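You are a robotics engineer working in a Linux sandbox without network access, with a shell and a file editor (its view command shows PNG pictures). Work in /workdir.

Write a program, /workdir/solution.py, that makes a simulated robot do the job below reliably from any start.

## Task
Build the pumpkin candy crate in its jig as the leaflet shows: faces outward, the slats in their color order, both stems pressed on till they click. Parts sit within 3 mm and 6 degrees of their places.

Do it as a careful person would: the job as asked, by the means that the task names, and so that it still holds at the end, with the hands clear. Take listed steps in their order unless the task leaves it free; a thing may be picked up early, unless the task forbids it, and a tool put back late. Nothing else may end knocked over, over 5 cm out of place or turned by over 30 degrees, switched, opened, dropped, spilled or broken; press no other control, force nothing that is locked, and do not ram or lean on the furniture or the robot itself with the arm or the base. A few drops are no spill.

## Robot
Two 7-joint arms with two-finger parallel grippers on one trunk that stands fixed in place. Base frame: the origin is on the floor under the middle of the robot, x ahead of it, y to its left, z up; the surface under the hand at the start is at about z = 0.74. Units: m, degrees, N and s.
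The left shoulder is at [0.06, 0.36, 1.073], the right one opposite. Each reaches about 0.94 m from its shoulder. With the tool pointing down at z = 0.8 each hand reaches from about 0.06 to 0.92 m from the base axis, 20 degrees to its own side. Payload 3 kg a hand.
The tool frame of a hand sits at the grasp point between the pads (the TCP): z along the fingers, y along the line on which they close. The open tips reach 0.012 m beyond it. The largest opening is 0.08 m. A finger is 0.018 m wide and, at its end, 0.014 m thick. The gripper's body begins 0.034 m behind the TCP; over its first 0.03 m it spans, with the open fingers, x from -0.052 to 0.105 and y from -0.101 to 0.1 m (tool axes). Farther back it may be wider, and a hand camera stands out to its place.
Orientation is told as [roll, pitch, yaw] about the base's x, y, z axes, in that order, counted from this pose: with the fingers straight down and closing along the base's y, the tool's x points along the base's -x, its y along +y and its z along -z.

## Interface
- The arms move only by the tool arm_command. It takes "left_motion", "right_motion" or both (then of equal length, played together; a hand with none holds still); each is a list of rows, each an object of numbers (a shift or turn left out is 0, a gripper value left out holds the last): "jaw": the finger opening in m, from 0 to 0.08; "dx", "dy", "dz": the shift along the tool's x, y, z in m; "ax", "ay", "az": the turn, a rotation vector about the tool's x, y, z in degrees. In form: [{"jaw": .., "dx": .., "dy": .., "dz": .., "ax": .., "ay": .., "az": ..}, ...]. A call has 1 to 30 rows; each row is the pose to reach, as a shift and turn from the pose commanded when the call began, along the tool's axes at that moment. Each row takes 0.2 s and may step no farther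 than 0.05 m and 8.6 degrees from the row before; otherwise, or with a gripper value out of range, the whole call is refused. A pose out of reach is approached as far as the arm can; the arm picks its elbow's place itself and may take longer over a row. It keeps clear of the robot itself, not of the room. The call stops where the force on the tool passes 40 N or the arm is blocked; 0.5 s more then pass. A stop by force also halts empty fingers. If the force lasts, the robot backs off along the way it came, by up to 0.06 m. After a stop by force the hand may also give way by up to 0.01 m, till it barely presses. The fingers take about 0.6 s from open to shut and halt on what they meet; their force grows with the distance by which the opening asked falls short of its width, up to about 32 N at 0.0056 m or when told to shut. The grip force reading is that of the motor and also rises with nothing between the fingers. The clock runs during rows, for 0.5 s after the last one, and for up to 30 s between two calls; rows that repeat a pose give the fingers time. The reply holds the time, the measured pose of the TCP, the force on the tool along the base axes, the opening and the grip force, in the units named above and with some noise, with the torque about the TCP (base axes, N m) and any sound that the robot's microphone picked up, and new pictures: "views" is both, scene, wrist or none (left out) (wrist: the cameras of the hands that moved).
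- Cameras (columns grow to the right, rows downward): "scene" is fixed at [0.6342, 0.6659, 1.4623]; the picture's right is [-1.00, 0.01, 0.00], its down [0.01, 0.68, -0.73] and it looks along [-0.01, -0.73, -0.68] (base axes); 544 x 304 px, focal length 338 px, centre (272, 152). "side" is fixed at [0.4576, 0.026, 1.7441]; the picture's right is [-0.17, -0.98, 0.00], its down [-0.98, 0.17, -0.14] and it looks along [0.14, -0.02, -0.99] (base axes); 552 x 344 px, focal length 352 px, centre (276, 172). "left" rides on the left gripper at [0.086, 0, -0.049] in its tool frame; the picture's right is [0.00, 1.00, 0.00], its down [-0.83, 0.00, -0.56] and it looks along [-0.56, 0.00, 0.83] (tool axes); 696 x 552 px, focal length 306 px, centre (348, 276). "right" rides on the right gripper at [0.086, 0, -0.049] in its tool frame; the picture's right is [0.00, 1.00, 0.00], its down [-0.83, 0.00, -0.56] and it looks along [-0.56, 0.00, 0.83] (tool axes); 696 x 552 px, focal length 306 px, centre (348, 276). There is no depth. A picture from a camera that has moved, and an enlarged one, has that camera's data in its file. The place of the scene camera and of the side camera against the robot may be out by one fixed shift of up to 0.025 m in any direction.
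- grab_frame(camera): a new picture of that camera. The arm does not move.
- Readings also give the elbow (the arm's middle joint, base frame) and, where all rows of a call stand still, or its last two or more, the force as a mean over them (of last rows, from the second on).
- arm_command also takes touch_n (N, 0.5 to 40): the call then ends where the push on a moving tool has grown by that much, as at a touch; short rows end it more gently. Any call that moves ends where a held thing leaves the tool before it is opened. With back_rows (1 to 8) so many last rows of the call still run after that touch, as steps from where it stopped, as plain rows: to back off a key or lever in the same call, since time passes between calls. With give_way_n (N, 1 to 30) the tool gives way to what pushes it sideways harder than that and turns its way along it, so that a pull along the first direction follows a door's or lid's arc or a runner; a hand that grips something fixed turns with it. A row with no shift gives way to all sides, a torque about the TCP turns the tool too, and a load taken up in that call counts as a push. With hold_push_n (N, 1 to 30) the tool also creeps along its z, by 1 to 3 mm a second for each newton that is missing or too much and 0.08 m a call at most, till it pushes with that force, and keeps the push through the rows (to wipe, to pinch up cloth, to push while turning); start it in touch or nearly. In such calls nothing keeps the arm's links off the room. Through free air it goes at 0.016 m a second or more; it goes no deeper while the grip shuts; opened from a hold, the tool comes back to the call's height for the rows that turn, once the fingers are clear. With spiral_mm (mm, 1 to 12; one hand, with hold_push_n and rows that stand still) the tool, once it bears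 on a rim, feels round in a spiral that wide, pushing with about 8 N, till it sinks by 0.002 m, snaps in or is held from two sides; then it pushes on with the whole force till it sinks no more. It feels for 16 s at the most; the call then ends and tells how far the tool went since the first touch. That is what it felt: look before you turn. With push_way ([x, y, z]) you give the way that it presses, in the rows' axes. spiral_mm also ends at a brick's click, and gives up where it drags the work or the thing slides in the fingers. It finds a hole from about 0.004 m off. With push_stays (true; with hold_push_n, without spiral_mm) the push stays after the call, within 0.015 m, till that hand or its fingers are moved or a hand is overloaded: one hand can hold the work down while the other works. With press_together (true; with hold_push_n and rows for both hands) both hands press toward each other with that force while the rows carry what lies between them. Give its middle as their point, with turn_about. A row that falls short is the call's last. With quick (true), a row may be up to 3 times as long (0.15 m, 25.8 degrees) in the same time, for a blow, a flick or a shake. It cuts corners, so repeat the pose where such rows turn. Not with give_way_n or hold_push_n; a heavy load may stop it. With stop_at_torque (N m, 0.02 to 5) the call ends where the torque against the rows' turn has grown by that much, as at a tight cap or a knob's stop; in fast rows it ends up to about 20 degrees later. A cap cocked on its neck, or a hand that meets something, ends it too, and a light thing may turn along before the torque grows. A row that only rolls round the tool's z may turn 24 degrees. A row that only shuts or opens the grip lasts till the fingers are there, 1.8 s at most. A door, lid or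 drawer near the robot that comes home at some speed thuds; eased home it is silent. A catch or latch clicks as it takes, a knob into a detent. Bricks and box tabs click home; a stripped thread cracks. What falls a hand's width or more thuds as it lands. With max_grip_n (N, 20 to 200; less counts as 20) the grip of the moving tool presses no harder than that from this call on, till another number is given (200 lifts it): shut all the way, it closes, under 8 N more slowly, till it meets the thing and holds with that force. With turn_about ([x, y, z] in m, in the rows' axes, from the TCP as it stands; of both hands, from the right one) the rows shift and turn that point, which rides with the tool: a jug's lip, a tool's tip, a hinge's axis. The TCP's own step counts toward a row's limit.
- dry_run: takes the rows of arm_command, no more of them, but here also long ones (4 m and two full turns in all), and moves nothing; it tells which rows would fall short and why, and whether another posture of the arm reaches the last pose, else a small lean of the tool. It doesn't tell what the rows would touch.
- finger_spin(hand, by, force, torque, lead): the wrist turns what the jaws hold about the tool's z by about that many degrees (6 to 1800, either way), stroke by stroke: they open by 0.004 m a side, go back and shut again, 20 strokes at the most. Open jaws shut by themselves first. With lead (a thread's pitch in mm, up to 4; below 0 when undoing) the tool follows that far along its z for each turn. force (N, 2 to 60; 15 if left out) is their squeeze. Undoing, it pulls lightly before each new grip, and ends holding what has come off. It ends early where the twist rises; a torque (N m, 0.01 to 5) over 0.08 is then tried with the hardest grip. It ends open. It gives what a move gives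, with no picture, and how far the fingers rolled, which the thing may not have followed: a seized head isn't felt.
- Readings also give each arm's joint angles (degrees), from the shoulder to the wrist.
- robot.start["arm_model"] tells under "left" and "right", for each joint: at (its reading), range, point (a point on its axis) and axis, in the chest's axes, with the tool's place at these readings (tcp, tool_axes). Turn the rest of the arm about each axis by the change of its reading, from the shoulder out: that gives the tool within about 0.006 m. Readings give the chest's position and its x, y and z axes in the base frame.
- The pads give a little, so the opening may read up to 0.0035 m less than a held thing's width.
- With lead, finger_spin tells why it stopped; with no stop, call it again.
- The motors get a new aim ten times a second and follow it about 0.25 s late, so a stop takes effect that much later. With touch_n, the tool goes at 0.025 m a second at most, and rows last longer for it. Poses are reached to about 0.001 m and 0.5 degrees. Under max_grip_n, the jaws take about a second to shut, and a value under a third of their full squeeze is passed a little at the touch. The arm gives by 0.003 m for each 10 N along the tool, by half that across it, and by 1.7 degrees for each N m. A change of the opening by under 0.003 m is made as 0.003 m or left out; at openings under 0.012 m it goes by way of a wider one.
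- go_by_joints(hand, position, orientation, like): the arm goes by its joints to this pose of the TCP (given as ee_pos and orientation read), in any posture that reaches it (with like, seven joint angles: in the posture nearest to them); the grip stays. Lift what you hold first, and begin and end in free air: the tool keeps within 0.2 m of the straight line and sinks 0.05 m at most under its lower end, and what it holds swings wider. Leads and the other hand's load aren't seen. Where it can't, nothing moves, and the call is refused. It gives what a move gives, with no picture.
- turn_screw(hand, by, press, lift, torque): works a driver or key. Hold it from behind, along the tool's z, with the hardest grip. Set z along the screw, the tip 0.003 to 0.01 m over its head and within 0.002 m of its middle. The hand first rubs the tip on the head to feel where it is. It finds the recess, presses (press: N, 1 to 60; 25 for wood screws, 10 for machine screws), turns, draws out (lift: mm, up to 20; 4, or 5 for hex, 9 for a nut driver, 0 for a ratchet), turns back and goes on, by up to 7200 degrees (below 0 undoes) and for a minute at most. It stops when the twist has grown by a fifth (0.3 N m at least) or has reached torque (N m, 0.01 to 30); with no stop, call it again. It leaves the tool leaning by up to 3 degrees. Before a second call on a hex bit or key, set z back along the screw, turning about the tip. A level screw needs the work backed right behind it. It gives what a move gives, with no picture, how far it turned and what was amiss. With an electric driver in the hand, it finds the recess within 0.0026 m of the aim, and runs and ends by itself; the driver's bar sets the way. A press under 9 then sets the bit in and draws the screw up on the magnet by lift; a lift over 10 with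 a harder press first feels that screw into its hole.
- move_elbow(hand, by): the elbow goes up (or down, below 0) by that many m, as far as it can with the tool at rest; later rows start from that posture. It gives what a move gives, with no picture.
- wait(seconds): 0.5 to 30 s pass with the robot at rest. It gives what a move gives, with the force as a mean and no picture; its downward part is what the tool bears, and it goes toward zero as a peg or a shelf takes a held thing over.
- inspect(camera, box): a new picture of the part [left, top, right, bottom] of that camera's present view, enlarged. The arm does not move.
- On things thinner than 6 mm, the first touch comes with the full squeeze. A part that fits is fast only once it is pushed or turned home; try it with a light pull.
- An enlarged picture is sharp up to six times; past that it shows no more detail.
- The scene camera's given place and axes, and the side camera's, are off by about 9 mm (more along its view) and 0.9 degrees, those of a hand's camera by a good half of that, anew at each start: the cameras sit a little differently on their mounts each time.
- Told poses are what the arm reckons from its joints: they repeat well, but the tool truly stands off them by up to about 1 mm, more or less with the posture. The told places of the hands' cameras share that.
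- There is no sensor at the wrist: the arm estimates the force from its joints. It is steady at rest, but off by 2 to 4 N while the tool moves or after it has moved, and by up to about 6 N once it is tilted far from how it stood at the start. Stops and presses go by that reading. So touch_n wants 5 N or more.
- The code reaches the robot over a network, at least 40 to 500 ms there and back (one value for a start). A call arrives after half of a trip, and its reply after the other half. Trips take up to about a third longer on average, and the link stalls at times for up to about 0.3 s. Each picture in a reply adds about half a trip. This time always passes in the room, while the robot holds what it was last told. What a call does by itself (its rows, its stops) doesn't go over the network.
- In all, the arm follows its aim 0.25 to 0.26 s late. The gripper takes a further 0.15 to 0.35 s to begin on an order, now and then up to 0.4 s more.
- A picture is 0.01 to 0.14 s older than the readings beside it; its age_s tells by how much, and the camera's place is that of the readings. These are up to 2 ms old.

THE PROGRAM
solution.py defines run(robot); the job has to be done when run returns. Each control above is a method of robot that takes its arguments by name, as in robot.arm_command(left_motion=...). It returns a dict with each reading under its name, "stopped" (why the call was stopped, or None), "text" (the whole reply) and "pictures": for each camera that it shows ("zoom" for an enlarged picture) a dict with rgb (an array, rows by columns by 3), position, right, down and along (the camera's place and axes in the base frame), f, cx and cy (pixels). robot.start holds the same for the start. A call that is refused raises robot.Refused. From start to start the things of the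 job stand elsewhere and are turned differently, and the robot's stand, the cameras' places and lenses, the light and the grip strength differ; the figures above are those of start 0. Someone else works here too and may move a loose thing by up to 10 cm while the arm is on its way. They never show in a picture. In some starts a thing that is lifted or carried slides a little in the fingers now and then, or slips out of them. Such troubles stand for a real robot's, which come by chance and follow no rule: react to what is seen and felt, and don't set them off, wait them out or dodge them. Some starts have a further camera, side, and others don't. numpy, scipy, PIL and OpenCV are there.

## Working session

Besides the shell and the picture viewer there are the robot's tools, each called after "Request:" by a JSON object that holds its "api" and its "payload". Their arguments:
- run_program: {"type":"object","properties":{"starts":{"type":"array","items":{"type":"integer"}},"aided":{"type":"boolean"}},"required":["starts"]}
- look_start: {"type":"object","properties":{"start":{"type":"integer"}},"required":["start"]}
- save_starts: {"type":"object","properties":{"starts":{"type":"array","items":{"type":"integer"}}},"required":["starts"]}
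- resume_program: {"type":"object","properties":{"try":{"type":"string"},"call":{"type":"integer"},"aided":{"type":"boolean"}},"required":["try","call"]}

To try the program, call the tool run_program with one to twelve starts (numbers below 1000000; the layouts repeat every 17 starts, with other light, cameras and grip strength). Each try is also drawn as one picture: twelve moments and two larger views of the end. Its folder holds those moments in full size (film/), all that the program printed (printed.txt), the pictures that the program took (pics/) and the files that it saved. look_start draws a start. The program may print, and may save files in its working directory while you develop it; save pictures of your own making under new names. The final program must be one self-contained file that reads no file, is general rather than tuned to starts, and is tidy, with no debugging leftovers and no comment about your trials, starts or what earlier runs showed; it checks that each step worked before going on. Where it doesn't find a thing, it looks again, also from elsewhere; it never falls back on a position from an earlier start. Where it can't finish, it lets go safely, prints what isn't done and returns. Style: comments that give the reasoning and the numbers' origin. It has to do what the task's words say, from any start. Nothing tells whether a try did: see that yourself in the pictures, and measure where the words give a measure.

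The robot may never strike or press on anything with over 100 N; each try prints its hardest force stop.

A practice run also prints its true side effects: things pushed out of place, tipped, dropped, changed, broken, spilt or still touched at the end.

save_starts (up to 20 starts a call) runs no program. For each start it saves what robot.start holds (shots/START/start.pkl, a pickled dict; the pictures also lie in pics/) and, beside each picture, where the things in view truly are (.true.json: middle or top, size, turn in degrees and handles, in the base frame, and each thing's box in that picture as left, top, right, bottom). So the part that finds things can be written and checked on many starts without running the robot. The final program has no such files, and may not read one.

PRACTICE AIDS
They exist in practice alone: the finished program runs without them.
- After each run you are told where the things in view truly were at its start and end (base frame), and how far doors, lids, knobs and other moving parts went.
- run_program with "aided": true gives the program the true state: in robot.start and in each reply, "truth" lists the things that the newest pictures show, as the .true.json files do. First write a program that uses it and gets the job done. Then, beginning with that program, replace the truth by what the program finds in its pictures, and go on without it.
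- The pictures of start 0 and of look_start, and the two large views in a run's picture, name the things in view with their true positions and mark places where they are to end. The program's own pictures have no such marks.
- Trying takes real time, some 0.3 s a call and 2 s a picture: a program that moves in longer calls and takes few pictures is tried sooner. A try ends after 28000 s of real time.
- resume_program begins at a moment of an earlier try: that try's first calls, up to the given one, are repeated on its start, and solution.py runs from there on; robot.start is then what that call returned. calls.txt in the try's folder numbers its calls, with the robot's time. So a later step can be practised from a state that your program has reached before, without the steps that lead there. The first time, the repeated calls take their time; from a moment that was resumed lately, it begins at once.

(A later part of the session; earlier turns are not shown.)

```bash
cd /workdir && sed -n 1,330p src/f_job.py
```

```text
# ---------------------------------------------------------------- the job

ARM_PLAY = (0.8, 0.8, 0.8, 0.1, 0.1, 0.1)  # the tool stands up to 1 mm off its told pose
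MOUNT_PLAY = (3, 3, 6, 0.5, 0.5, 0.5)  # a hand camera's given place is off most along its view
GRIP_PLAY = (2.5, 0.4, 2.5, 0.5, 3, 0.5)  # a held part can slide and pivot between the pads, but hardly across them
SEAT_PLAY = (0.5, 0.5, 0.2, 0.2, 0.2, 0.5)  # the joints of the kit have about 0.5 mm to either side
SEEN, FOUND, SURE = 0.2, 0.25, 0.5  # levels of support
# Free spots before the jig for a stem, which is best laid with its top toward the robot.
LAY_BYS = [(pose(x, y, BOARD_Z, yaw=yaw) @ pose(10) @ LYING, abs(yaw) / 5)
           for (x, y), yaw in product(((-112, -80), (-112, 80), (-190, -85), (-190, 85)), range(-90, 91, 30))]


class Job:
    def __init__(self, robot):
        self.robot = robot
        self.stand = Body(np.eye(4))
        self.arms = self.left, self.right = [Arm(robot, side, self.stand) for side in ('left', 'right')]
        self.floor, self.board, self.rack, self.rests = (Body(np.eye(4), s) for s in (FLOOR, BOARD, RACK, RESTS))
        self.fixtures = [self.floor, self.board, self.rack, self.rests] + [Body(np.eye(4), s) for s in (CLEATS, RAILS, TABLE)]
        # The board's slots fix where the parts wait; each one is looked at before it is taken.
        self.ends = [Part('end', pose(15, y, -2)) for y in (-190, -275)]
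        self.dividers = [Part('divider', pose(-145, y, -2)) for y in (-190, -275)]
        self.slats = [Part('slat', pose(x, 235, -4, yaw=90)) for x in NOTCHES]
        self.dowel = Part('dowel', pose(-156, 0, -4, yaw=90))
        self.stems = [Part('stem', pose(-155, 122, -7), pose(-155, -122, -7)) for _ in range(2)]
        self.parts = self.ends + self.dividers + self.slats + [self.dowel] + self.stems
        self.placed, self.first_views = {}, []  # placed tells each finished part's seat

    def other(self, arm):
        return self.right if arm is self.left else self.left

    def holder(self, part):
        return next((arm for arm in self.arms if arm.load is part), None)

    def scene(self, *without):
        return self.fixtures + [part for part in self.parts if not part.lost and part not in without]

    def obstacles(self, arm):
        return self.scene(arm.load) + self.other(arm).hand()

    def travel(self, arm, goal, jaw=None, land=True):
        arm.tool.T = np.eye(4)
        arm.travel(goal, self.obstacles(arm), jaw, land)

    def park(self, *arms):
        """Takes the hands out of each other's way, the higher one first. One with a load keeps low over the board."""
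        for arm in sorted(arms, key=lambda arm: -arm.tool.world[2, 3]):
            post = aimed((-50, 40 * arm.sign, 0), -60 * arm.sign, 45, 600)
            if arm.load:
                self.travel(arm, pose(-130, 270 * arm.sign, 100, yaw=-45 * arm.sign) @ DOWN, land=False)
                continue
            if apart(arm.tool.world, post)[0] > 10:
                self.travel(arm, post)
            arm.straighten()

    # ------------------------------------------------------------ looking

    def picture(self, arm, points):
        arm.tool.T = np.eye(4)
        return arm.picture(points, arm.hand()[:3] + self.other(arm).hand())

    def watch(self, arm, target, stations, screens=()):
        """Takes the camera to the first (heading, slope, distance) from which the target is in plain view."""
        hands = self.other(arm).hand()
        for heading, slope, distance in stations:
            T = aimed(target, heading, slope, distance)
            eye, moving = put(T, MOUNT[:3, 3]), hand(Body(T), arm.opening)
            hidden = any(body.meets(eye, [target], 10)[0] < 1 for body in hands[2:]) or any(
                body.meets(eye, [target])[0] < 1 - 25 / distance for body in screens)
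            if (arm.slack(T) > 10 and not hidden and clearance(moving, hands, 60) >= 60
                    and clearance(moving, self.scene()) >= 30 and arm.reaches(T)):
                self.travel(arm, T)
                return True
        return False

    def find_kit(self):
        """Finds the board anywhere in view by its colours: dark floor and slats, orange ends, pale wood."""
        swatches = [((95, 65, 50), product(range(-50, 51, 20), range(-95, 96, 19), [0])),
                    ((235, 190, 125), product((-125, -105, -85, 85, 100), range(-140, 141, 20), [BOARD_Z])),
                    ((200, 85, 20), product(range(-35, 66, 25), (-190, -275), (50, 75, 100))),
                    ((65, 65, 55), product(NOTCHES, range(175, 296, 30), [3]))]
        X, expected = map(np.array, zip(*[(p, np.log(np.add(c, 25))) for c, points in swatches for p in points]))
        expected -= expected.mean(0)
        for x, y in ((-250, 220), (-330, 330)):
            for arm in self.arms:
                arm.move(pose(x, y * arm.sign, 300) @ DOWN, step=40)
            views = [self.picture(arm, box(2000, 2000, 0)) for arm in self.arms]

            def match(poses):
                total = 0
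                for view in views:
                    uv = view.pixels(spread(poses, X))
                    inside = view.within(uv)[..., None]
                    seen = sample(cv2.GaussianBlur(view.image, (0, 0), 1.5), uv) * inside
                    seen -= seen.sum(1, keepdims=True) / inside.sum(1, keepdims=True).clip(1) * inside
                    total = total + (seen * expected).sum((1, 2)) / np.sqrt((seen ** 2).sum((1, 2)) + 5)
                return total

            guesses = nudge(RNG.uniform(-1, 1, (20000, 6)) * [200, 350, 0, 0, 0, 180])
            self.stand.T = inv(hunt(match, guesses, np.array([15, 15, 0, 0, 0, 6]), 7))
            free = {self.stand: (6, 6, 1, 0, 0, 1), **{arm.mount: MOUNT_PLAY for arm in self.arms}}
            fit(list(product(views, self.landmarks())), free, self.scene(), (16, 8, 0))
            if support(views, self.floor, self.scene()) > 0.3:
                return views
            self.stand.T = np.eye(4)
        raise Trouble('the kit is nowhere in view')

    def landmarks(self):
        """What stands still and has clear edges."""
        return [self.floor, self.board, self.rack] + [
            part for part in self.parts if part.parent is None and not part.lost and part.kind.name != 'stem']

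    def survey(self):
        """Wide pictures of the board and the table round it, from all sides."""
        views = []
        for arm in self.arms:
            s = arm.sign
            self.park(self.other(arm))
            for target, heading, slope in (((-60, 130 * s, 0), 0, 56), ((-30, 330 * s, 0), -20 * s, 70), ((-60, 200 * s, 0), -75 * s, 45),
                                           ((-60, 60 * s, 0), -25 * s, 35), ((-80, 60 * s, 0), 50 * s, 56)):
                if self.watch(arm, target, [(heading, slope, d) for d in (300, 350, 400)]):
                    views.append(self.picture(arm, box(2000, 2000, 0)))
        self.park(*self.arms)
        return views

    def calibrate(self):
        """Fits the kit's place and both cameras' mounts to pictures from all round; turned views tell them apart."""
        views = self.find_kit() + self.survey()
        free = {self.stand: (3, 3, 1.5, 0.1, 0.1, 0.5), **{arm.mount: MOUNT_PLAY for arm in self.arms}}
        fit(list(product(views, self.landmarks())), free, self.scene(), (10, 5))
        for end in self.ends:
            self.find_face(end, views)
        free.update({view.tool: np.multiply(ARM_PLAY, 0.5) for view in views})
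        fit(list(product(views, self.landmarks())), free, self.scene(), (0, 0))
        return views

    def regroup(self):
        """Draws both hands back, and looks whether the board has been shifted: it only lies on the table."""
        self.park(*self.arms)
        views, before = [self.picture(arm, box(400, 660, 0)) for arm in self.arms], self.stand.T
        fits = []
        for play, spans in (((0.01, 0.01, 0, 0, 0, 0), (0,)), ((6, 6, 0, 0, 0, 1), (16, 6, 0)), ((30, 30, 0, 0, 0, 3), (70, 25, 8, 0))):
            self.stand.T = before
            fit(list(product(views, self.landmarks())), {self.stand: play}, self.scene(), spans)
            fits.append((np.mean([support(views, body, self.scene()) for body in (self.board, self.rack)]) - 0.1 * bool(fits), self.stand.T))
        self.stand.T = max(fits, key=itemgetter(0))[1]

    def colours(self, views, body, X):
        """The colours (as logarithms) of these points of the body, wherever they are seen."""
        X = put(body.world, X)
        seen = [sample(view.image, view.pixels(X))[view.sees(X, self.scene(), body)] for view in views]
        return np.vstack(seen + [np.empty((0, 3))])

    def looks_at(self, part, views):
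        """The views at hand and then, if those have not settled the question, close-ups of the part."""
        yield views
        yield self.close_ups(put(part.world, part.middle), part.size + 30)

    def find_face(self, end, views):
        """Turns the end's model so that its +y is the side with the black eyes and mouth."""
        for views in self.looks_at(end, views):
            dark = []
            for y in (10, -10):
                red = self.colours(views, end, list(product(range(-38, 39, 2), [y], range(20, 93, 2))))[:, 0]
                # A face blackens about a quarter of this field, a back none of it; unseen counts as in between.
                dark.append(np.mean(red < np.percentile(red, 70) - 0.6) if len(red) > 700 else 0.08)
            if abs(dark[0] - dark[1]) > 0.03:
                end.T = end.T @ pose(yaw=180 * (dark[1] > dark[0]))
                return
        end.lost = True
        raise Trouble("an end's face cannot be told from its back")

    def sort_slats(self, views):
        """Puts the slats in the leaflet's order: black, green, purple. Green less blue tells the three apart."""
        X = list(product(range(-70, 71, 5), (-3, 3), (3, 6, 9)))
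        for views in self.looks_at(self.slats[2], views):
            tint = {slat: np.median(self.colours(views, slat, X), axis=0) @ (0, 1, -1) for slat in self.slats}
            purple, black, green = np.reshape(sorted(self.slats, key=tint.get), (3, 2))
            if min(tint[black[0]] - tint[purple[1]], tint[green[0]] - tint[black[1]]) > 0.08:
                self.slats = [*black, *green, *purple]
                for slat, colour in zip(self.slats, np.repeat(['black', 'green', 'purple'], 2)):
                    slat.call(colour + ' slat')
                return
        raise Trouble('the slats are not two each of three colours')

    def frame(self, arm, points):
        """A picture of the points and what is round them, with the tool's true place fitted to the landmarks."""
        view = self.picture(arm, np.vstack([points + corner for corner in box(50, 50, 30)]))
        fit(list(product([view], self.landmarks())), {view.tool: ARM_PLAY}, self.scene(), (3,))
        return view

    def settle(self, part, views, play):
        """Fits the part to the views, looking farther afield only while the fit is poor. Gives its support."""
        scene, holder, fits = self.scene(), part.parent, []
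        pivot = Body(np.eye(4), parent=holder) if holder else Body(pose(*put(part.world, part.middle)))
        part.ride_on(pivot)
        start, reach = pivot.T, max(play[:3])
        for scale, spans in ((1, (0, 0)), (1, (3 * reach, reach)), (3, (8 * reach, 3 * reach, reach))):
            pivot.T = start
            fit(list(product(views, [part])), {pivot: np.multiply(play, scale)}, scene, spans)
            fits.append((support(views, part, scene) - 0.02 * len(fits), pivot.T))
            if len(fits) > 1 and max(fit[0] for fit in fits) > SURE:
                break
        pivot.T = max(fits, key=itemgetter(0))[1]
        free = {pivot: np.multiply(play, 0.5), **{view.tool: ARM_PLAY for view in views}}
        free.update({end: SEAT_PLAY for end in self.ends if end in self.placed and end is not part})
        fit(list(product(views, [body for body in self.landmarks() if body is not part] + [part])), free, scene, (0, 0))
        part.ride_on(holder)
        return support(views, part, scene)

    def measure(self, part, arms, play):
        """Looks at the part where it should be. Tells whether it is there."""
        points = put(part.world, part.shape.corners)
        return self.settle(part, [self.frame(arm, points) for arm in arms], play) > SEEN

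    def confirm(self, part, arm, play):
        if not self.measure(part, [arm], play):
            part.lost = True
            raise Trouble('it is not where it was')

    def close_ups(self, target, size):
        """Up to four pictures of a spot, from well apart."""
        views = []
        for arm in sorted(self.arms, key=lambda arm: -arm.sign * target[1]):
            self.park(self.other(arm))
            for heading, slope in ((-70, 55), (0, 40), (0, 85), (70, 55), (-130, 60)):
                stations = [(heading * arm.sign + turn, slope + steeper, distance + size) for steeper in (0, 15, -15)
                            for distance in (150, 230) for turn in (0, -20, 20) if slope + steeper < 90]
                if len(views) < 4 and self.watch(arm, target, stations, self.scene()):
                    views.append(self.frame(arm, target + box(size, size, 0)))
            if len(views) > 2:
                break
        return views

    def spots(self, part, views):
        """Places to look for the part: below where it was last, then where wide pictures show its tint."""
        if part.T is not None:
            yield put(part.world, part.middle) * (1, 1, 0)
        traces, tried = [Traces(view, part, self.scene()) for view in views or self.survey()], []
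        for trace in traces if part.T is not None else []:
            earlier = min(self.first_views, key=lambda view: apart(view.tool.world, trace.view.tool.world) @ (1, 5))
            trace.discount(Traces(earlier, part, self.scene()))

        def allowed(poses):
            return np.all([np.linalg.norm(poses[:, :3, 3] - spot, axis=1) > part.size / 2 for spot in tried], axis=0)

        for _ in range(3):
            tried.append(put(track_down(part, traces, allowed), part.middle))
            yield tried[-1]

    def guesses(self, part, views, spot, likely):
        """Poses that the part may have near the spot: the likely ones, then some by its traces, well apart."""
        traces, tried = [Traces(view, part, self.scene()) for view in views], []

        def allowed(poses):
            fresh = [((poses[:, :3, :3] * T[:3, :3]).sum((1, 2)) < 1 + 2 * np.cos(np.radians(30)))
                     | (np.linalg.norm(poses[:, :3, 3] - put(T, part.middle), axis=1) > part.size / 3) for T in tried]
            return (np.linalg.norm(poses[:, :3, 3] - spot, axis=1) < part.size + 30) & np.all(fresh, axis=0)

        yield from [T for T in likely if T is not None and allowed(T[None])[0]]
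        for _ in range(2 if part in self.stems else 4):
            T = track_down(part, traces, allowed)
            tried += [T @ turn for turn in part.kind.turns]
            yield T

    def recognise(self, part, views, spot, slots):
        """Puts the part's model where its edges fit best near the spot. Gives the support, or 0 if it isn't there."""
        tools, start = [view.tool.T for view in views], part.T

        def tried(T):
            part.T, part.lost = T, False
            seen = self.settle(part, views, LOOSE_PLAY)
            for view, tool in zip(views, tools):  # a wrong guess must not bend the next one
                view.tool.T = tool
            if any(part.near(twin.world, 5) for twin in self.scene(part) if twin.shape is part.shape):
                return 0, T
            # A true fit neither hovers nor cuts into anything, though it may lie on a thing that isn't modelled.
            if not any(part.near(slot, 3) for slot in slots):
                seen -= 0.04 * np.clip(abs(clearance([part], self.scene(part))) - 2.5, 0, 5)
            return seen, part.T

        best = SEEN, start
        for T in self.guesses(part, views, spot, [start, *slots]):
            best = max(best, tried(T), key=itemgetter(0))
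            if best[0] > SURE:
                break
        for doubles in part.kind.doubles if best[0] > SEEN else []:
            best = max(best, *[tried(best[1] @ double) for double in doubles], key=itemgetter(0))
        part.lost = best[0] < FOUND
        part.T = start if part.lost else best[1]
        return 0 if part.lost else best[0]

    def find(self, part, seats=(), views=None):
        """Finds a part that may lie anywhere and anyhow: by its traces from afar, then by its edges from near."""
        slots = [*part.homes, *[seat.where() for seat in seats]]
        for spot in self.spots(part, views):
            for _ in range(2):  # if it turns out to lie at the pictures' edge, they are taken anew
                part.lost, near = True, self.close_ups(spot, part.size + 30)
                best = len(near) > 1 and self.recognise(part, near, spot, slots)
                if not best or np.hypot(*(put(part.T, part.middle) - spot)[:2]) < 50:
                    break
                spot = put(part.T, part.middle)
            if best:
                part.play, seen = REST_PLAY, part.T
                # Shadows can bend the fit of a thin part, so its height and slope are taken from what it rests on.
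                for _ in range(3):
                    part.rest(self.scene(part))
                if self.settle(part, near, REST_PLAY) < best - 0.06:
                    part.T, part.play = seen, LOOSE_PLAY
                if part in self.ends:
                    self.find_face(part, near)
                return part.level()
        raise Trouble('it is nowhere to be seen')

    # ------------------------------------------------------------ moving a part

    def grasp(self, part, arm, grip):
        """Looks at the part once more from 60 mm off, and closes the fingers on it."""
        giver = self.holder(part)
        part.failed.append(part.world @ grip.T)  # till it has worked
        self.travel(arm, backed(part.world @ grip.T, 60), grip.opening)
        if giver:
            self.measure_held(part)
        else:
            self.confirm(part, arm, part.play)
        goal = part.world @ grip.T
        arm.move(backed(goal, 45))
        if arm.move(goal, step=5, touch=12):  # the tips may just have met what a thin part lies on
            arm.move(backed(arm.tool.world, 1.5))
        there = apart(arm.tool.world, goal)[0] < 4
```

```bash
cd /workdir && sed -n 330,610p src/f_job.py
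```

```text
        there = apart(arm.tool.world, goal)[0] < 4
        if there:
            arm.set_jaws(0)
        # A stem that is met at a slant turns between the pads, to as little as its girth.
        if not there or not min(grip.width, 22 if part in self.stems else np.inf) - 4 < arm.opening < grip.width + 4:
            self.let_go(arm, grip, 60)
            part.lost = not giver
            raise Trouble('the fingers did not close on it')
        part.failed.pop()
        if giver:
            giver.unload()
        part.T, part.parent, arm.load, arm.grip = inv(grip.T), arm.tool, part, grip

    def pick(self, part, plan):
        self.grasp(part, plan.arm, plan.grip)
        plan.arm.move(raised(plan.arm.tool.world, 25), step=6)

    def let_go(self, arm, grip, distance):
        arm.unload()
        arm.set_jaws(grip.opening)
        arm.move(backed(arm.tool.world, distance), step=10)

    def hand_over(self, part, plan):
        giver = self.other(plan.arm)
        self.travel(giver, plan.start @ inv(part.T))
        self.grasp(part, plan.arm, plan.grip)
        giver.set_jaws(giver.grip.opening)
        giver.move(giver.tool.world @ pose(z=-70), step=10)
        self.park(giver)

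    def push(self, part, arm, T, shift):
        self.travel(arm, raised(T, 40), 0)
        if not arm.move(T, step=4, touch=8):
            arm.move(shift @ T, step=4, touch=8)
            part.T = pose(*shift[:3, 3] * (1 - 4 / np.linalg.norm(shift[:3, 3]))) @ part.T
        arm.move(raised(pose(*-shift[:3, 3] * 0.04) @ arm.tool.world, 50), step=10)
        part.lost = True

    def patches(self, part, spots):
        """Seats at those of the (pose, cost) spots on the board that leave room round the part."""
        others = [body for body in self.scene(part) if body.shape not in (BOARD, TABLE)]
        return [Seat(lambda T=T: T, 15, 0, cost=cost + (15 - gap) / 2, turns=[pose()])
                for T, cost in spots if (gap := clearance([Body(T, part.shape)], others, 15)) > 4]

    def set_down(self, arm):
        """Lays the held part on a free patch of the board. It may roll or tip there, so it has to be found again."""
        part, planner = arm.load, Planner(arm.load, self.scene(arm.load))
        X = put(part.world, part.shape.corners)
        as_it_hangs = [(pose(x, y, BOARD_Z, yaw=yaw) @ pose(*-X.mean(0)[:2], -X[:, 2].min()) @ part.world, 0)
                       for x, y, yaw in product((-180, -115, -50), range(-280, 281, 40), range(0, 360, 90))]
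        plan = (part in self.stems and planner.place(arm, self.patches(part, LAY_BYS))
                or planner.place(arm, self.patches(part, as_it_hangs)))
        if not plan:
            raise Trouble('there is nowhere to lay it')
        self.travel(arm, plan.goal(20) @ plan.grip.T)
        arm.move(plan.goal(0.5) @ plan.grip.T, step=3, touch=8)
        self.let_go(arm, arm.grip, 60)
        part.lost = True

    def measure_held(self, part):
        if not self.measure(part, self.arms, GRIP_PLAY):
            raise Trouble('it is not seen in the fingers')

    def line_up(self, part, plan, height):
        """Brings the part over its seat, till the cameras find it within the joint's play of 0.4 mm."""
        for tolerance in (0.4, 0.5, 0.6, 0.7, 0.8, 1.0):
            plan.arm.move(plan.goal(height) @ inv(part.T), step=6, touch=12)
            self.measure_held(part)
            miss = part.miss(plan.goal(height))
            if np.abs(miss[:, :2].mean(0)).max() < tolerance and np.abs(miss).max() < tolerance + 0.8:
                return
        raise Trouble('it will not line up')

    def lower(self, part, plan, height):
        """Moves the part straight up or down to so far above its seat, and tells whether it got there."""
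        arm = plan.arm
        arm.move(raised(arm.tool.world, plan.goal(height)[2, 3] - part.world[2, 3]), step=4, touch=12)
        self.measure_held(part)
        return np.abs(part.miss(plan.goal(max(height, 0)))).max() < 2.5

    def insert(self, part, plan):
        arm, seat, watcher = plan.arm, plan.seat, self.other(plan.arm)
        if seat.lead:
            self.travel(arm, pose(*seat.lead) @ plan.goal() @ inv(part.T), land=False)
        self.travel(arm, plan.goal(seat.clear + 15) @ inv(part.T))
        target = put(plan.goal(seat.entry), part.shape.corners.mean(0))
        self.watch(watcher, target, [(-watcher.sign * heading, slope, distance) for distance in (320, 390)
                                     for slope in (35, 45) for heading in (50, 35, 65, 20, 80)])
        self.measure_held(part)
        if (apart(part.T, inv(plan.grip.T)) > (3, 4)).any() and Planner(part, self.scene(part)).crowding(
                replace(plan.grip, T=inv(part.T)), plan.goal(plan.drop)) == np.inf:
            raise Trouble('it has slid too far in the fingers')
        if seat.clear > seat.entry:
            self.line_up(part, plan, seat.clear + 4)
        for _ in range(4):
            self.line_up(part, plan, seat.entry + 3)
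            # A long way down is begun with a short one: a part that has caught on a rim shows by lagging behind.
            if (seat.entry < 25 or self.lower(part, plan, seat.entry - 9)) and self.lower(part, plan, plan.drop or -1):
                self.let_go(arm, plan.grip, min(seat.clear + 30, 90))
                part.T = plan.goal()
                part.lost = not self.measure(part, self.arms, (0.6, 0.6, 2, 0.8, 0.8, 0.4))
                return
            self.lower(part, plan, seat.entry + 10)
        raise Trouble('it will not go in')

    def carry_on(self, part, arm, seats):
        """Takes a held part one stage on: into a seat, or else to where it can be gripped anew."""
        planner, other = Planner(part, self.scene(part)), self.other(arm)
        plan = planner.place(arm, seats)
        if not plan and part not in self.stems:
            self.park(*self.arms)  # from here neither arm is in the way of the other's dry runs
            plan = (planner.place(arm, seats) or planner.relay(arm, other, seats)
                    or planner.relay(arm, other, finishers=planner.finishers([arm], seats)) or planner.relay(arm, other))
        if not plan:
            self.set_down(arm)
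        elif plan.arm is arm:
            self.insert(part, plan)
        else:
            self.hand_over(part, plan)

    def take_for_seat(self, part, seats):
        """Picks the part up, unless it sits in a seat. Then it counts as placed, and this tells so."""
        for seat in seats:
            if part.sits(seat.where()):
                if part in self.stems:
                    self.press(part)
                self.placed[part] = seat
                return True
        planners = [Planner(part, self.scene(part), gap) for gap in (7, 3.5)]

        def plans():
            """Straight to a seat if it can be; else a stem is laid out anew, and any other part changes hands."""
            yield from (planner.fetch(self.arms, seats) for planner in planners)
            onward = ({'seats': self.patches(part, LAY_BYS)} if part in self.stems
                      else {'finishers': planners[0].finishers(self.arms, seats)})
            yield from (planner.fetch(self.arms, **goal) for goal, planner in product((onward, {}), planners))

        if plan := next(filter(None, plans()), None):
            self.pick(part, plan)
        elif push := planners[1].shove(self.arms):
            self.push(part, *push)
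        else:
            part.lost = True
            raise Trouble('no hand can get at it')

    def take_aside(self, stem, _):
        """Picks a stem up now if it would be harder to get at beside the finished crate. Tells if there is no need."""
        if stem.world[0, 3] < -95:  # there it is open to the robot's side
            return True
        now, later = (Planner(stem, bodies).fetch(self.arms, self.patches(stem, LAY_BYS))
                      for bodies in (self.scene(stem), self.fixtures + [Body(np.eye(4), CRATE)]))
        if not now or later and later.cost < now.cost + 3:
            return True
        self.pick(stem, now)

    def deliver(self, part, seats, take):
        """Goes on from whatever state the part is in, held, lost or lying, till there is no more need to take it.

        Tells whether there was trouble on the way.
        """
        troubles = in_a_row = 0
        for _ in range(20):
            try:
                if in_a_row:
                    self.regroup()
                arm = self.holder(part)
                if arm and in_a_row > 1:  # what has failed twice is begun afresh, with a new look and a new grip
                    self.set_down(arm)
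                elif arm:
                    self.carry_on(part, arm, seats)
                else:
                    if part.lost:
                        self.find(part, seats)
                    self.park(*self.arms)
                    if take(part, seats):
                        return troubles > 0
                in_a_row = 0
            except Trouble as trouble:
                print(f'Trouble with the {part.name}: {trouble}.')
                troubles, in_a_row = troubles + 1, in_a_row + 1
                if troubles == 7:
                    break
        raise Trouble(f'the {part.name} could not be put in place')

    def clicks(self):
        return self.left.clicks + self.right.clicks

    def press(self, stem):
        """Presses the stem on with shut fingertips, harder each time, till it clicks."""
        poses = [pose(*put(stem.world, (0, 0, 28 + 12)), yaw=yaw) @ DOWN for yaw in range(0, 360, 90)]
        arm, T = min(product(self.arms, poses), key=lambda way: strain(*way) + 0.01 * way[0].lean_and_yaw(way[1])[2])
        self.travel(arm, raised(T, 30), 0)
        self.confirm(stem, arm, SEAT_PLAY)
        for push in (18, 27, 35, 35):  # such fits take 5 to about 25 N, and the arm itself stops at 40
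            if self.clicks() <= len(set(self.stems) & set(self.placed)):
                arm.move(raised(T, 2))
                arm.move(raised(T, -26), step=1.5, touch=push)  # the arm gives by 3 mm for each 10 N
                arm.move(raised(T, 30))
        self.confirm(stem, arm, SEAT_PLAY)

    def between_ends(self, x, z):
        """The pose of a part that spans the two ends as they really stand, so far from their middles."""
        a, b = sorted((put(end.world, (x * end.world[0, 0], 0, 100)) for end in self.ends), key=lambda p: p[1])
        return pose(*(a + b)[:2] / 2, z, yaw=np.degrees(np.arctan2(*(b - a)[1::-1])))

    def steps(self):
        """The leaflet's steps: the parts of each, and their seats."""
        yield self.ends, [Seat(lambda s=s: pose(0, 82 * s, 0, yaw=90 - 90 * s), 15, 15) for s in (1, -1)]
        for level in range(3):
            z = 13 + 26 * level  # a slat's lower edge meets the grooves' lips at 106
            yield self.slats[2 * level:2 * level + 2], [
                Seat(lambda x=x, z=z: self.between_ends(x, z), 119 - z, 119 - z, (0, 4, 8)) for x in (48, -48)]
        # A divider has only 2.5 mm to either side as it passes the slats' top edges at 78.
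        yield self.dividers, [Seat(lambda y=y: pose(0, y, 0), 93, 15, (6, 8, 10), (-125, 0, 0)) for y in (24, -24)]
        yield [self.dowel], [Seat(lambda: self.between_ends(0, 104.5), 13.5, 13.5)]
        yield self.stems, [Seat(lambda s=s: max((end.world @ STEM_HOLE for end in self.ends), key=lambda T: s * T[1, 3]),
                                10, 10, (1.5, 3.5), (-60, 45 * s, -112)) for s in (1, -1)]

    def review(self):
        """Looks the crate over. A part that has been knocked out of its seat no longer counts as placed."""
        views = self.close_ups(np.array([0, 0, 70]), 130)
        for part, seat in list(self.placed.items()):
            shown = sum(len(view.outline(part, self.scene())[0]) for view in views)
            if shown > 100 and support(views, part, self.scene()) < SEEN:
                with suppress(Trouble):
                    self.find(part, [seat])
                if part.lost or not part.sits(seat.where()):
                    print(f'The {part.name} is out of its place.')
                    del self.placed[part]

    def build(self):
        views = self.first_views = self.calibrate()
        self.sort_slats(views)
        with suppress(Trouble):  # a stem that isn't seen now is looked for again once the rack is empty
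            for stem in self.stems:
                self.find(stem, views=views)
        self.park(*self.arms)
        order = [(part, parts, seats) for parts, seats in self.steps() for part in parts]
        for _ in range(len(order) + 4):  # up to four parts may have to be put in again
            part, parts, seats = next(entry for entry in order if entry[0] not in self.placed)
            for stem in self.stems:
                if part in self.ends and not stem.lost:
                    self.deliver(stem, [], self.take_aside)
            seats = [seat for seat in seats if seat not in self.placed.values()]
            self.weigh(seats, [twin for twin in parts if twin is not part and twin not in self.placed], part)
            if self.deliver(part, seats, self.take_for_seat) or len(self.placed) == len(order):
                self.review()
            if len(self.placed) == len(order):
                return
        raise Trouble('parts keep coming out of their places')

    def weigh(self, seats, twins, part):
        """Gives each seat the cost of what taking it leaves for the part's twin."""
        for seat, other in zip(seats, seats[::-1]):
            seat.cost = 0
            for twin in twins:
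                plan = not twin.lost and Planner(twin, self.scene(twin, part)).fetch(self.arms, [replace(other, cost=0)])
                seat.cost = plan.cost if plan else 50


def run(robot):
    job = Job(robot)
    try:
        job.build()
        print('The crate is built.' if job.clicks() >= 2 else 'Not finished: a stem was pressed on, but did not click.')
    except (Trouble, robot.Refused) as trouble:
        print('Not finished:', trouble)
    for arm in sorted(job.arms, key=lambda arm: arm.load is not None):
        try:
            job.park(arm)
            if arm.load:
                job.set_down(arm)
                job.park(arm)
        except (Trouble, robot.Refused) as trouble:
            print(f'The {arm.side} hand could not withdraw:', trouble)
```

```bash
cd /workdir && cat src/c_vision.py; cat dev/build.sh; cat dev/brief.sh
```

```text
# ---------------------------------------------------------------- pictures

GRAIN = 0.08  # the contrast of wood grain stays under this


class View:
    """A picture, the tool and the mount that carried its camera, and the hands that stood in its way."""

    def __init__(self, picture, tool, mount, hands):
        self.tool, self.mount, self.hands, self.rgb = tool, mount, hands, picture['rgb']
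        self.f, self.centre = picture['f'], np.array([picture['cx'], picture['cy']]) - 0.5
        self.size = np.array(self.rgb.shape[1::-1])
        # In logarithms an edge is as strong in shade as in light; the 25 keeps dark grain down.
        self.image = np.log(self.rgb.astype(np.float32) + 25)

    @property
    def eye(self):
        return put(self.tool.world, self.mount.T[:3, 3])

    def pixels(self, X, frame=np.eye(4)):
        c = put(inv(self.tool.world @ self.mount.T) @ frame, X)
        return c[..., :2] / np.maximum(c[..., 2:], 1) * self.f + self.centre

    def within(self, uv):
        return ((uv > 4) & (uv < self.size - 5)).all(-1)

    def sees(self, X, scene, owner=None):
        """Which of the points lie in the picture with nothing before them."""
        seen = self.within(self.pixels(X))
        # An edge that rests on another body still shows: it is tested from 3 mm nearer the eye.
        nearer = X + 3 * (self.eye - X) / np.linalg.norm(self.eye - X, axis=1, keepdims=True)
        for body in scene + self.hands:
            tested, swell = (X, -0.2) if body is owner else (nearer, 0.3)
            seen[seen] = body.meets(self.eye, tested[seen], swell) >= 1
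        return seen

    def outline(self, body, scene):
        """Points every 5 pixels on the body's visible edges, their pixels, outward normals and weights."""
        shape, W = body.shape, body.world
        to_eye = put(inv(W), self.eye) - shape.points
        front1, front2 = (shape.n1 * to_eye).sum(1) > 0, (shape.n2 * to_eye).sum(1) > 0
        i = np.flatnonzero((front1 ^ front2) | (front1 & shape.sharp))
        uv = self.pixels(shape.points[i], W)
        along = self.pixels(shape.points[i] + shape.steps[i], W) - uv
        length = np.linalg.norm(along, axis=1) + 1e-9
        k = np.flatnonzero(np.diff(np.cumsum(length * self.within(uv)) // 5, prepend=0))
        k = k[self.sees(put(W, shape.points[i[k]]), scene, body)]
        i, uv, normal = i[k], uv[k], (along / length[:, None])[k] @ [[0, 1], [-1, 0]]
        outward = self.pixels(shape.points[i] + shape.n1[i] + shape.n2[i], W) - uv
        normal[(normal * outward).sum(1) < 0] *= -1
        # A crease between two faces of one colour shows less surely than the outline does.
        return shape.points[i], uv, normal, np.where((front1 ^ front2)[i], 1.0, 0.5)


def sample(image, uv):
    """The image's values at any array of pixel places."""
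    flat = np.float32(uv).reshape(-1, 1, 2)
    values = [cv2.remap(image, flat[i:i + 30000], None, cv2.INTER_LINEAR, borderMode=cv2.BORDER_REPLICATE)
              for i in range(0, len(flat), 30000)]
    return np.concatenate(values).reshape(uv.shape[:-1] + image.shape[2:])


def likeness(colour, tint):
    """How well colours (as logarithms) match a tint, from 0 to 1. Shade and gloss make a tint paler."""
    chroma = colour[..., ::2] - colour[..., 1:2]
    depth = (chroma @ tint / np.dot(tint, tint)).clip(0.6, 1.4)
    return np.exp(-0.5 * ((chroma - depth[..., None] * tint) ** 2).sum(-1) / 0.1 ** 2)


class Edges:
    """The edges that the model predicts in some views, each with the contrast found across it.

    The contrast is sampled so many mm to either side, in at most 12 units of at least a pixel.
    """

    def __init__(self, pairs, scene, span):
        self.groups, rows, weights, owned = [], [], [], []
        self.places = np.arange(-12, 12.1, 0.5)
        for view, body in pairs:
            X, uv, normal, weight = view.outline(body, scene)
            if len(X) > 3:
                unit = max(1.0, span / 12 * view.f / np.median(np.linalg.norm(put(body.world, X) - view.eye, axis=1)))
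                image = view.image if unit < 1.5 else cv2.GaussianBlur(view.image, (0, 0), unit / 2)
                line = uv[:, None] + unit * self.places[:, None] * normal[:, None]
                along = unit * (normal @ [[0, 1], [-1, 0]])[:, None]
                colour = np.mean([sample(image, line + k * along) for k in range(-2, 3)], axis=0)
                rows.append(2 * np.linalg.norm(gaussian_filter1d(colour, 1.6, axis=1, order=1), axis=2))
                # An edge counts fully only where the body's own colour lies just inside it.
                inside = colour[:, (np.arange(len(self.places)) - 4).clip(0)]
                owned.append(np.ones_like(rows[-1]) if body.tint is None else 0.15 + 0.85 * likeness(inside, body.tint))
                owned[-1][X[:, 2] < body.shape.paint] = 1
                weights.append(weight)
                self.groups.append((view, body, X, uv, normal / unit))
        if not rows:
            return
        self.contrast, self.weight = np.vstack(rows), np.concatenate(weights)
        self.merit = np.vstack(owned) * self.contrast / (self.contrast + GRAIN)
        self.peak = np.pad((np.diff(self.contrast)[:, :-1] > 0) & (np.diff(self.contrast)[:, 1:] <= 0), ((0, 0), (1, 1)))

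    def moved(self):
        """How far each edge has moved across itself since it was sampled."""
        return np.concatenate([((view.pixels(X, body.world) - uv) * n).sum(1) for view, body, X, uv, n in self.groups])

    def nearest(self, guess, tolerance):
        """The place of the likeliest edge near each guess, and how far to trust it."""
        closeness = np.exp(-0.5 * ((self.places - guess[:, None]) / (1.5 * tolerance)) ** 2)
        row, k = np.arange(len(guess)), (self.peak * self.merit * closeness).argmax(1).clip(1, len(self.places) - 2)
        a, b, c = (self.contrast[row, k + d] for d in (-1, 0, 1))
        found = self.places[k] + 0.25 * np.clip((a - c) / np.minimum(a - 2 * b + c, -1e-9), -1, 1)
        return found, self.merit[row, k] * self.peak[row, k] / (1 + ((found - guess) / tolerance) ** 2) ** 2

    def search(self, slopes, start):
        """The step from the start, in standard deviations, that lays most edges on contrast (cross-entropy search)."""
        rows = RNG.permutation(len(slopes))[:600]
        weight = self.weight[rows] / self.weight[rows].sum()
        step, cloud = -start, np.eye(len(start))
        for blur in (4, 3, 3, 2, 2, 1.5, 1, 1):
            gain = gaussian_filter1d(self.merit[rows], blur, axis=1)
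            gain -= gain.mean(1, keepdims=True)
            gain[:, [0, -1]] = 0
            trials = RNG.multivariate_normal(step, cloud, 1500, method='cholesky')
            at = np.rint(2 * (trials @ slopes[rows].T + 12)).astype(int).clip(0, len(self.places) - 1)
            score = gain[np.arange(len(rows)), at] @ weight - 0.001 * ((start + trials) ** 2).sum(1)
            best = trials[np.argsort(-score)[:60]]
            step, cloud = best.mean(0), 0.3 * cloud + 0.7 * np.atleast_2d(np.cov(best.T))
        return step


def fit(pairs, free, scene, spans):
    """Moves the free frames till the edges of the bodies lie on those in the views paired with them.

    free gives each frame's six standard deviations, in its own axes. There is one pass for each
    span (mm to either side of an edge); a span of 0 only polishes.
    """
    starts = {frame: frame.T for frame in free}
    sigma = np.concatenate(list(free.values()))
    axes = np.diag(sigma)[sigma > 0]

    def place(q):
        for frame, D in zip(free, nudge((q @ axes).reshape(-1, 6))):
            frame.T = starts[frame] @ D

    q = np.zeros(len(axes))
    for span in spans:
        edges = Edges(pairs, scene, span)
        if not edges.groups:
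            return
        slopes = []
        for probe in 1e-3 * np.eye(len(q)):
            place(q + probe)
            slopes.append(edges.moved() / 1e-3)
        slopes = np.transpose(slopes)
        step = edges.search(slopes, q) if span else np.zeros(len(q))
        for tolerance in (2, 1.5, 1.2, 1, 0.8):
            found, trust = edges.nearest(slopes @ step, tolerance)
            weighted = slopes.T * (trust * edges.weight)
            step = np.linalg.solve(weighted @ slopes + np.eye(len(q)), weighted @ found - q)
        q = q + step
        place(q)


def support(views, body, scene):
    """How well the pictures bear out the body's edges, from 0 to 1."""
    edges = Edges([(view, body) for view in views], scene, 0)
    return np.average(edges.nearest(np.zeros(len(edges.weight)), 2)[1], weights=edges.weight) if edges.groups else 0


def hunt(score, poses, scatter, rounds):
    """Breeds the best-scoring poses, with ever less scatter, and gives the best of all."""
    for k in range(rounds):
        best = poses[np.argsort(-score(poses))[:200]]
        poses = np.vstack([best, best.repeat(9, 0) @ nudge(RNG.normal(size=(1800, 6)) * scatter * 0.75 ** k)])
    return poses[score(poses).argmax()]


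class Traces:
    """The signs of a part in a view, on every third pixel: its tint, and edges that the known scene doesn't explain."""

    def __init__(self, view, part, scene):
        self.view, bodies = view, scene + view.hands
        uv = np.stack(np.meshgrid(*[np.arange(1, n, 3) for n in view.size]), axis=-1)
        rays = np.dstack([(uv - view.centre) / view.f, np.ones(uv.shape[:2])]) @ (view.tool.world @ view.mount.T)[:3, :3].T
        self.rays = (rays / np.linalg.norm(rays, axis=2, keepdims=True)).reshape(-1, 3)
        depths = np.reshape([body.meets(view.eye, view.eye + self.rays, 1) for body in bodies], (-1, *uv.shape[:2]))
        self.depth, owners = np.float32(depths.min(0).clip(0, 2000)), depths.argmin(0)
        mm = view.f / np.median(self.depth)  # in pixels

        colour = cv2.blur(view.image, (3, 3))[1::3, 1::3]
        like, green, pallor = likeness(colour, part.tint), colour[..., 1], colour[..., 2] - colour[..., 1]
        if part.name == 'black slat':  # wood in grey shade has its tint, but is not half as dark as lit wood
            like *= ((np.percentile(green, 90) - green - 0.5) / 0.3).clip(0, 1)
        if part.name == 'divider':  # its white paint is only a little paler than the wood beside it
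            wood = np.array([body.shape in (BOARD, RACK) for body in bodies])[owners]
            like *= ((pallor - np.median(np.append(pallor[wood], TINTS['dowel'][1])) - 0.04) / 0.06).clip(0, 1)
        alike = [body.tint is not None and np.hypot(*np.subtract(body.tint, part.tint)) < 0.2 for body in bodies]
        twins = cv2.dilate(np.uint8(alike)[owners], np.ones((3, 3)))
        # A wide patch of much the same tint, such as the mat, counts for less than a spot of 20 mm.
        self.tint = np.float32(np.where(twins, -0.1, like - 0.6 * cv2.GaussianBlur(like, (0, 0), 20 * mm / 3) - 0.25))
        if part.name == 'dowel':  # bare wood, like the board: only its edges tell
            self.tint *= 0

        known, blur = np.zeros(green.shape, np.uint8), max(1, mm)
        known[tuple(np.vstack([view.outline(body, scene)[1] for body in bodies]).T[::-1].astype(int) // 3)] = 1
        unknown = 1 - cv2.dilate(known, np.ones((3, 3)), iterations=round(max(1, 0.8 * mm)))
        contrast = 2.5 * blur * np.linalg.norm(np.gradient(cv2.GaussianBlur(view.image, (0, 0), blur), axis=(0, 1)), axis=(0, 3))
        edges = cv2.blur((contrast / GRAIN / 1.5 - 1).clip(0, 1), (3, 3))[1::3, 1::3] * unknown
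        edges = cv2.GaussianBlur(edges, (0, 0), 0.5 * mm)
        # Edges amid clutter, such as the leaflet's print, count for less, and so do those far from the tint.
        clutter = cv2.GaussianBlur(edges, (0, 0), 20 * mm / 3)
        near = cv2.GaussianBlur(cv2.dilate(like, np.ones((3, 3))), (0, 0), 0.5 * mm)
        self.edges = np.float32(edges * near - clutter - 0.1 * unknown)

    def discount(self, earlier):
        """Strikes out what an earlier picture already showed on the table round the board."""
        X = (self.view.eye + self.rays * self.depth.reshape(-1, 1)).reshape(*self.depth.shape, 3)
        uv, beside = (earlier.view.pixels(X) - 1) / 3, X[..., 2] < BOARD_Z - 3
        for now, then in ((self.tint, earlier.tint), (self.edges, earlier.edges)):
            now[beside & (sample(cv2.dilate(then, np.ones((5, 5))), uv) > 0)] = -0.1

    def leads(self, n):
        """So many points on the rays of the likeliest pixels, up to 60 mm before what is known to lie behind."""
        odds = (self.tint.clip(0) + 0.5 * self.edges.clip(0)).ravel().astype(float) ** 2 + 1e-9
        k = RNG.choice(len(odds), n, p=odds / odds.sum())
        return self.view.eye + self.rays[k] * (self.depth.ravel()[k] - RNG.uniform(0, 60, n))[:, None]

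    def score(self, signs, X):
        """The signs under each set of points; those that are hidden or out of the picture count against it a little.

        It grows with the set's area, or a thin part could stand edge-on anywhere within its trace.
        """
        uv, distance = self.view.pixels(X), np.linalg.norm(X - self.view.eye, axis=-1)
        shown = self.view.within(uv) & (distance < sample(self.depth, (uv - 1) / 3) + 4)
        spots = (uv - uv.mean(1, keepdims=True)) * distance.mean(1)[:, None, None] / self.view.f
        area = np.abs(np.linalg.det(spots.transpose(0, 2, 1) @ spots / X.shape[1])).clip(0, 1e7) ** 0.25
        return np.where(shown, sample(signs, (uv - 1) / 3), -0.05).mean(-1) * area


def track_down(part, traces, allowed):
    """The pose at which the part would best fill its traces in all the views."""
    painted, rim = 0.95 * (part.shape.extremes(40, part.shape.paint) - part.middle), part.shape.extremes(50) - part.middle

    def score(poses):
        A, B = spread(poses, painted), spread(poses, rim)
        in_reach = (np.abs(poses[:, :3, 3] - (-70, 0, 60)) < (260, 450, 90)).all(1)
        return sum(t.score(t.tint, A) + t.score(t.edges, B) for t in traces) - 1e3 * ~(in_reach & allowed(poses))

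    poses = nudge(np.c_[np.vstack([trace.leads(2000) for trace in traces]), np.zeros((2000 * len(traces), 3))])
    poses[:, :3, :3] = Rotation.random(len(poses), random_state=RNG).as_matrix()
    return hunt(score, poses, np.array([10, 10, 10, 25, 25, 25]), 9) @ pose(*-part.middle)


#!/bin/bash
# build.sh [final]
cd /workdir
if [ "$1" = final ]; then cat src/*.py > solution.py; else cat src/*.py dev/dbg.py > solution.py; fi
python3 -c "import solution" && wc -l solution.py
#!/bin/bash
# brief.sh run_dir [cols] : the main events of a log
grep -E "PLAN|insert|FIND|found|TROUBLE|STOP|HEARD|PRESS|touch|Error|File|HAND|LAY|BENCH" /workdir/runs/$1/log.txt | cut -c9- | sed -E 's/([0-9])\.[0-9]+/\1/g; s/-0([],])/0\1/g; s/, /,/g; s/  +/ /g; s/^call //' | cut -c1-${2:-170}
```

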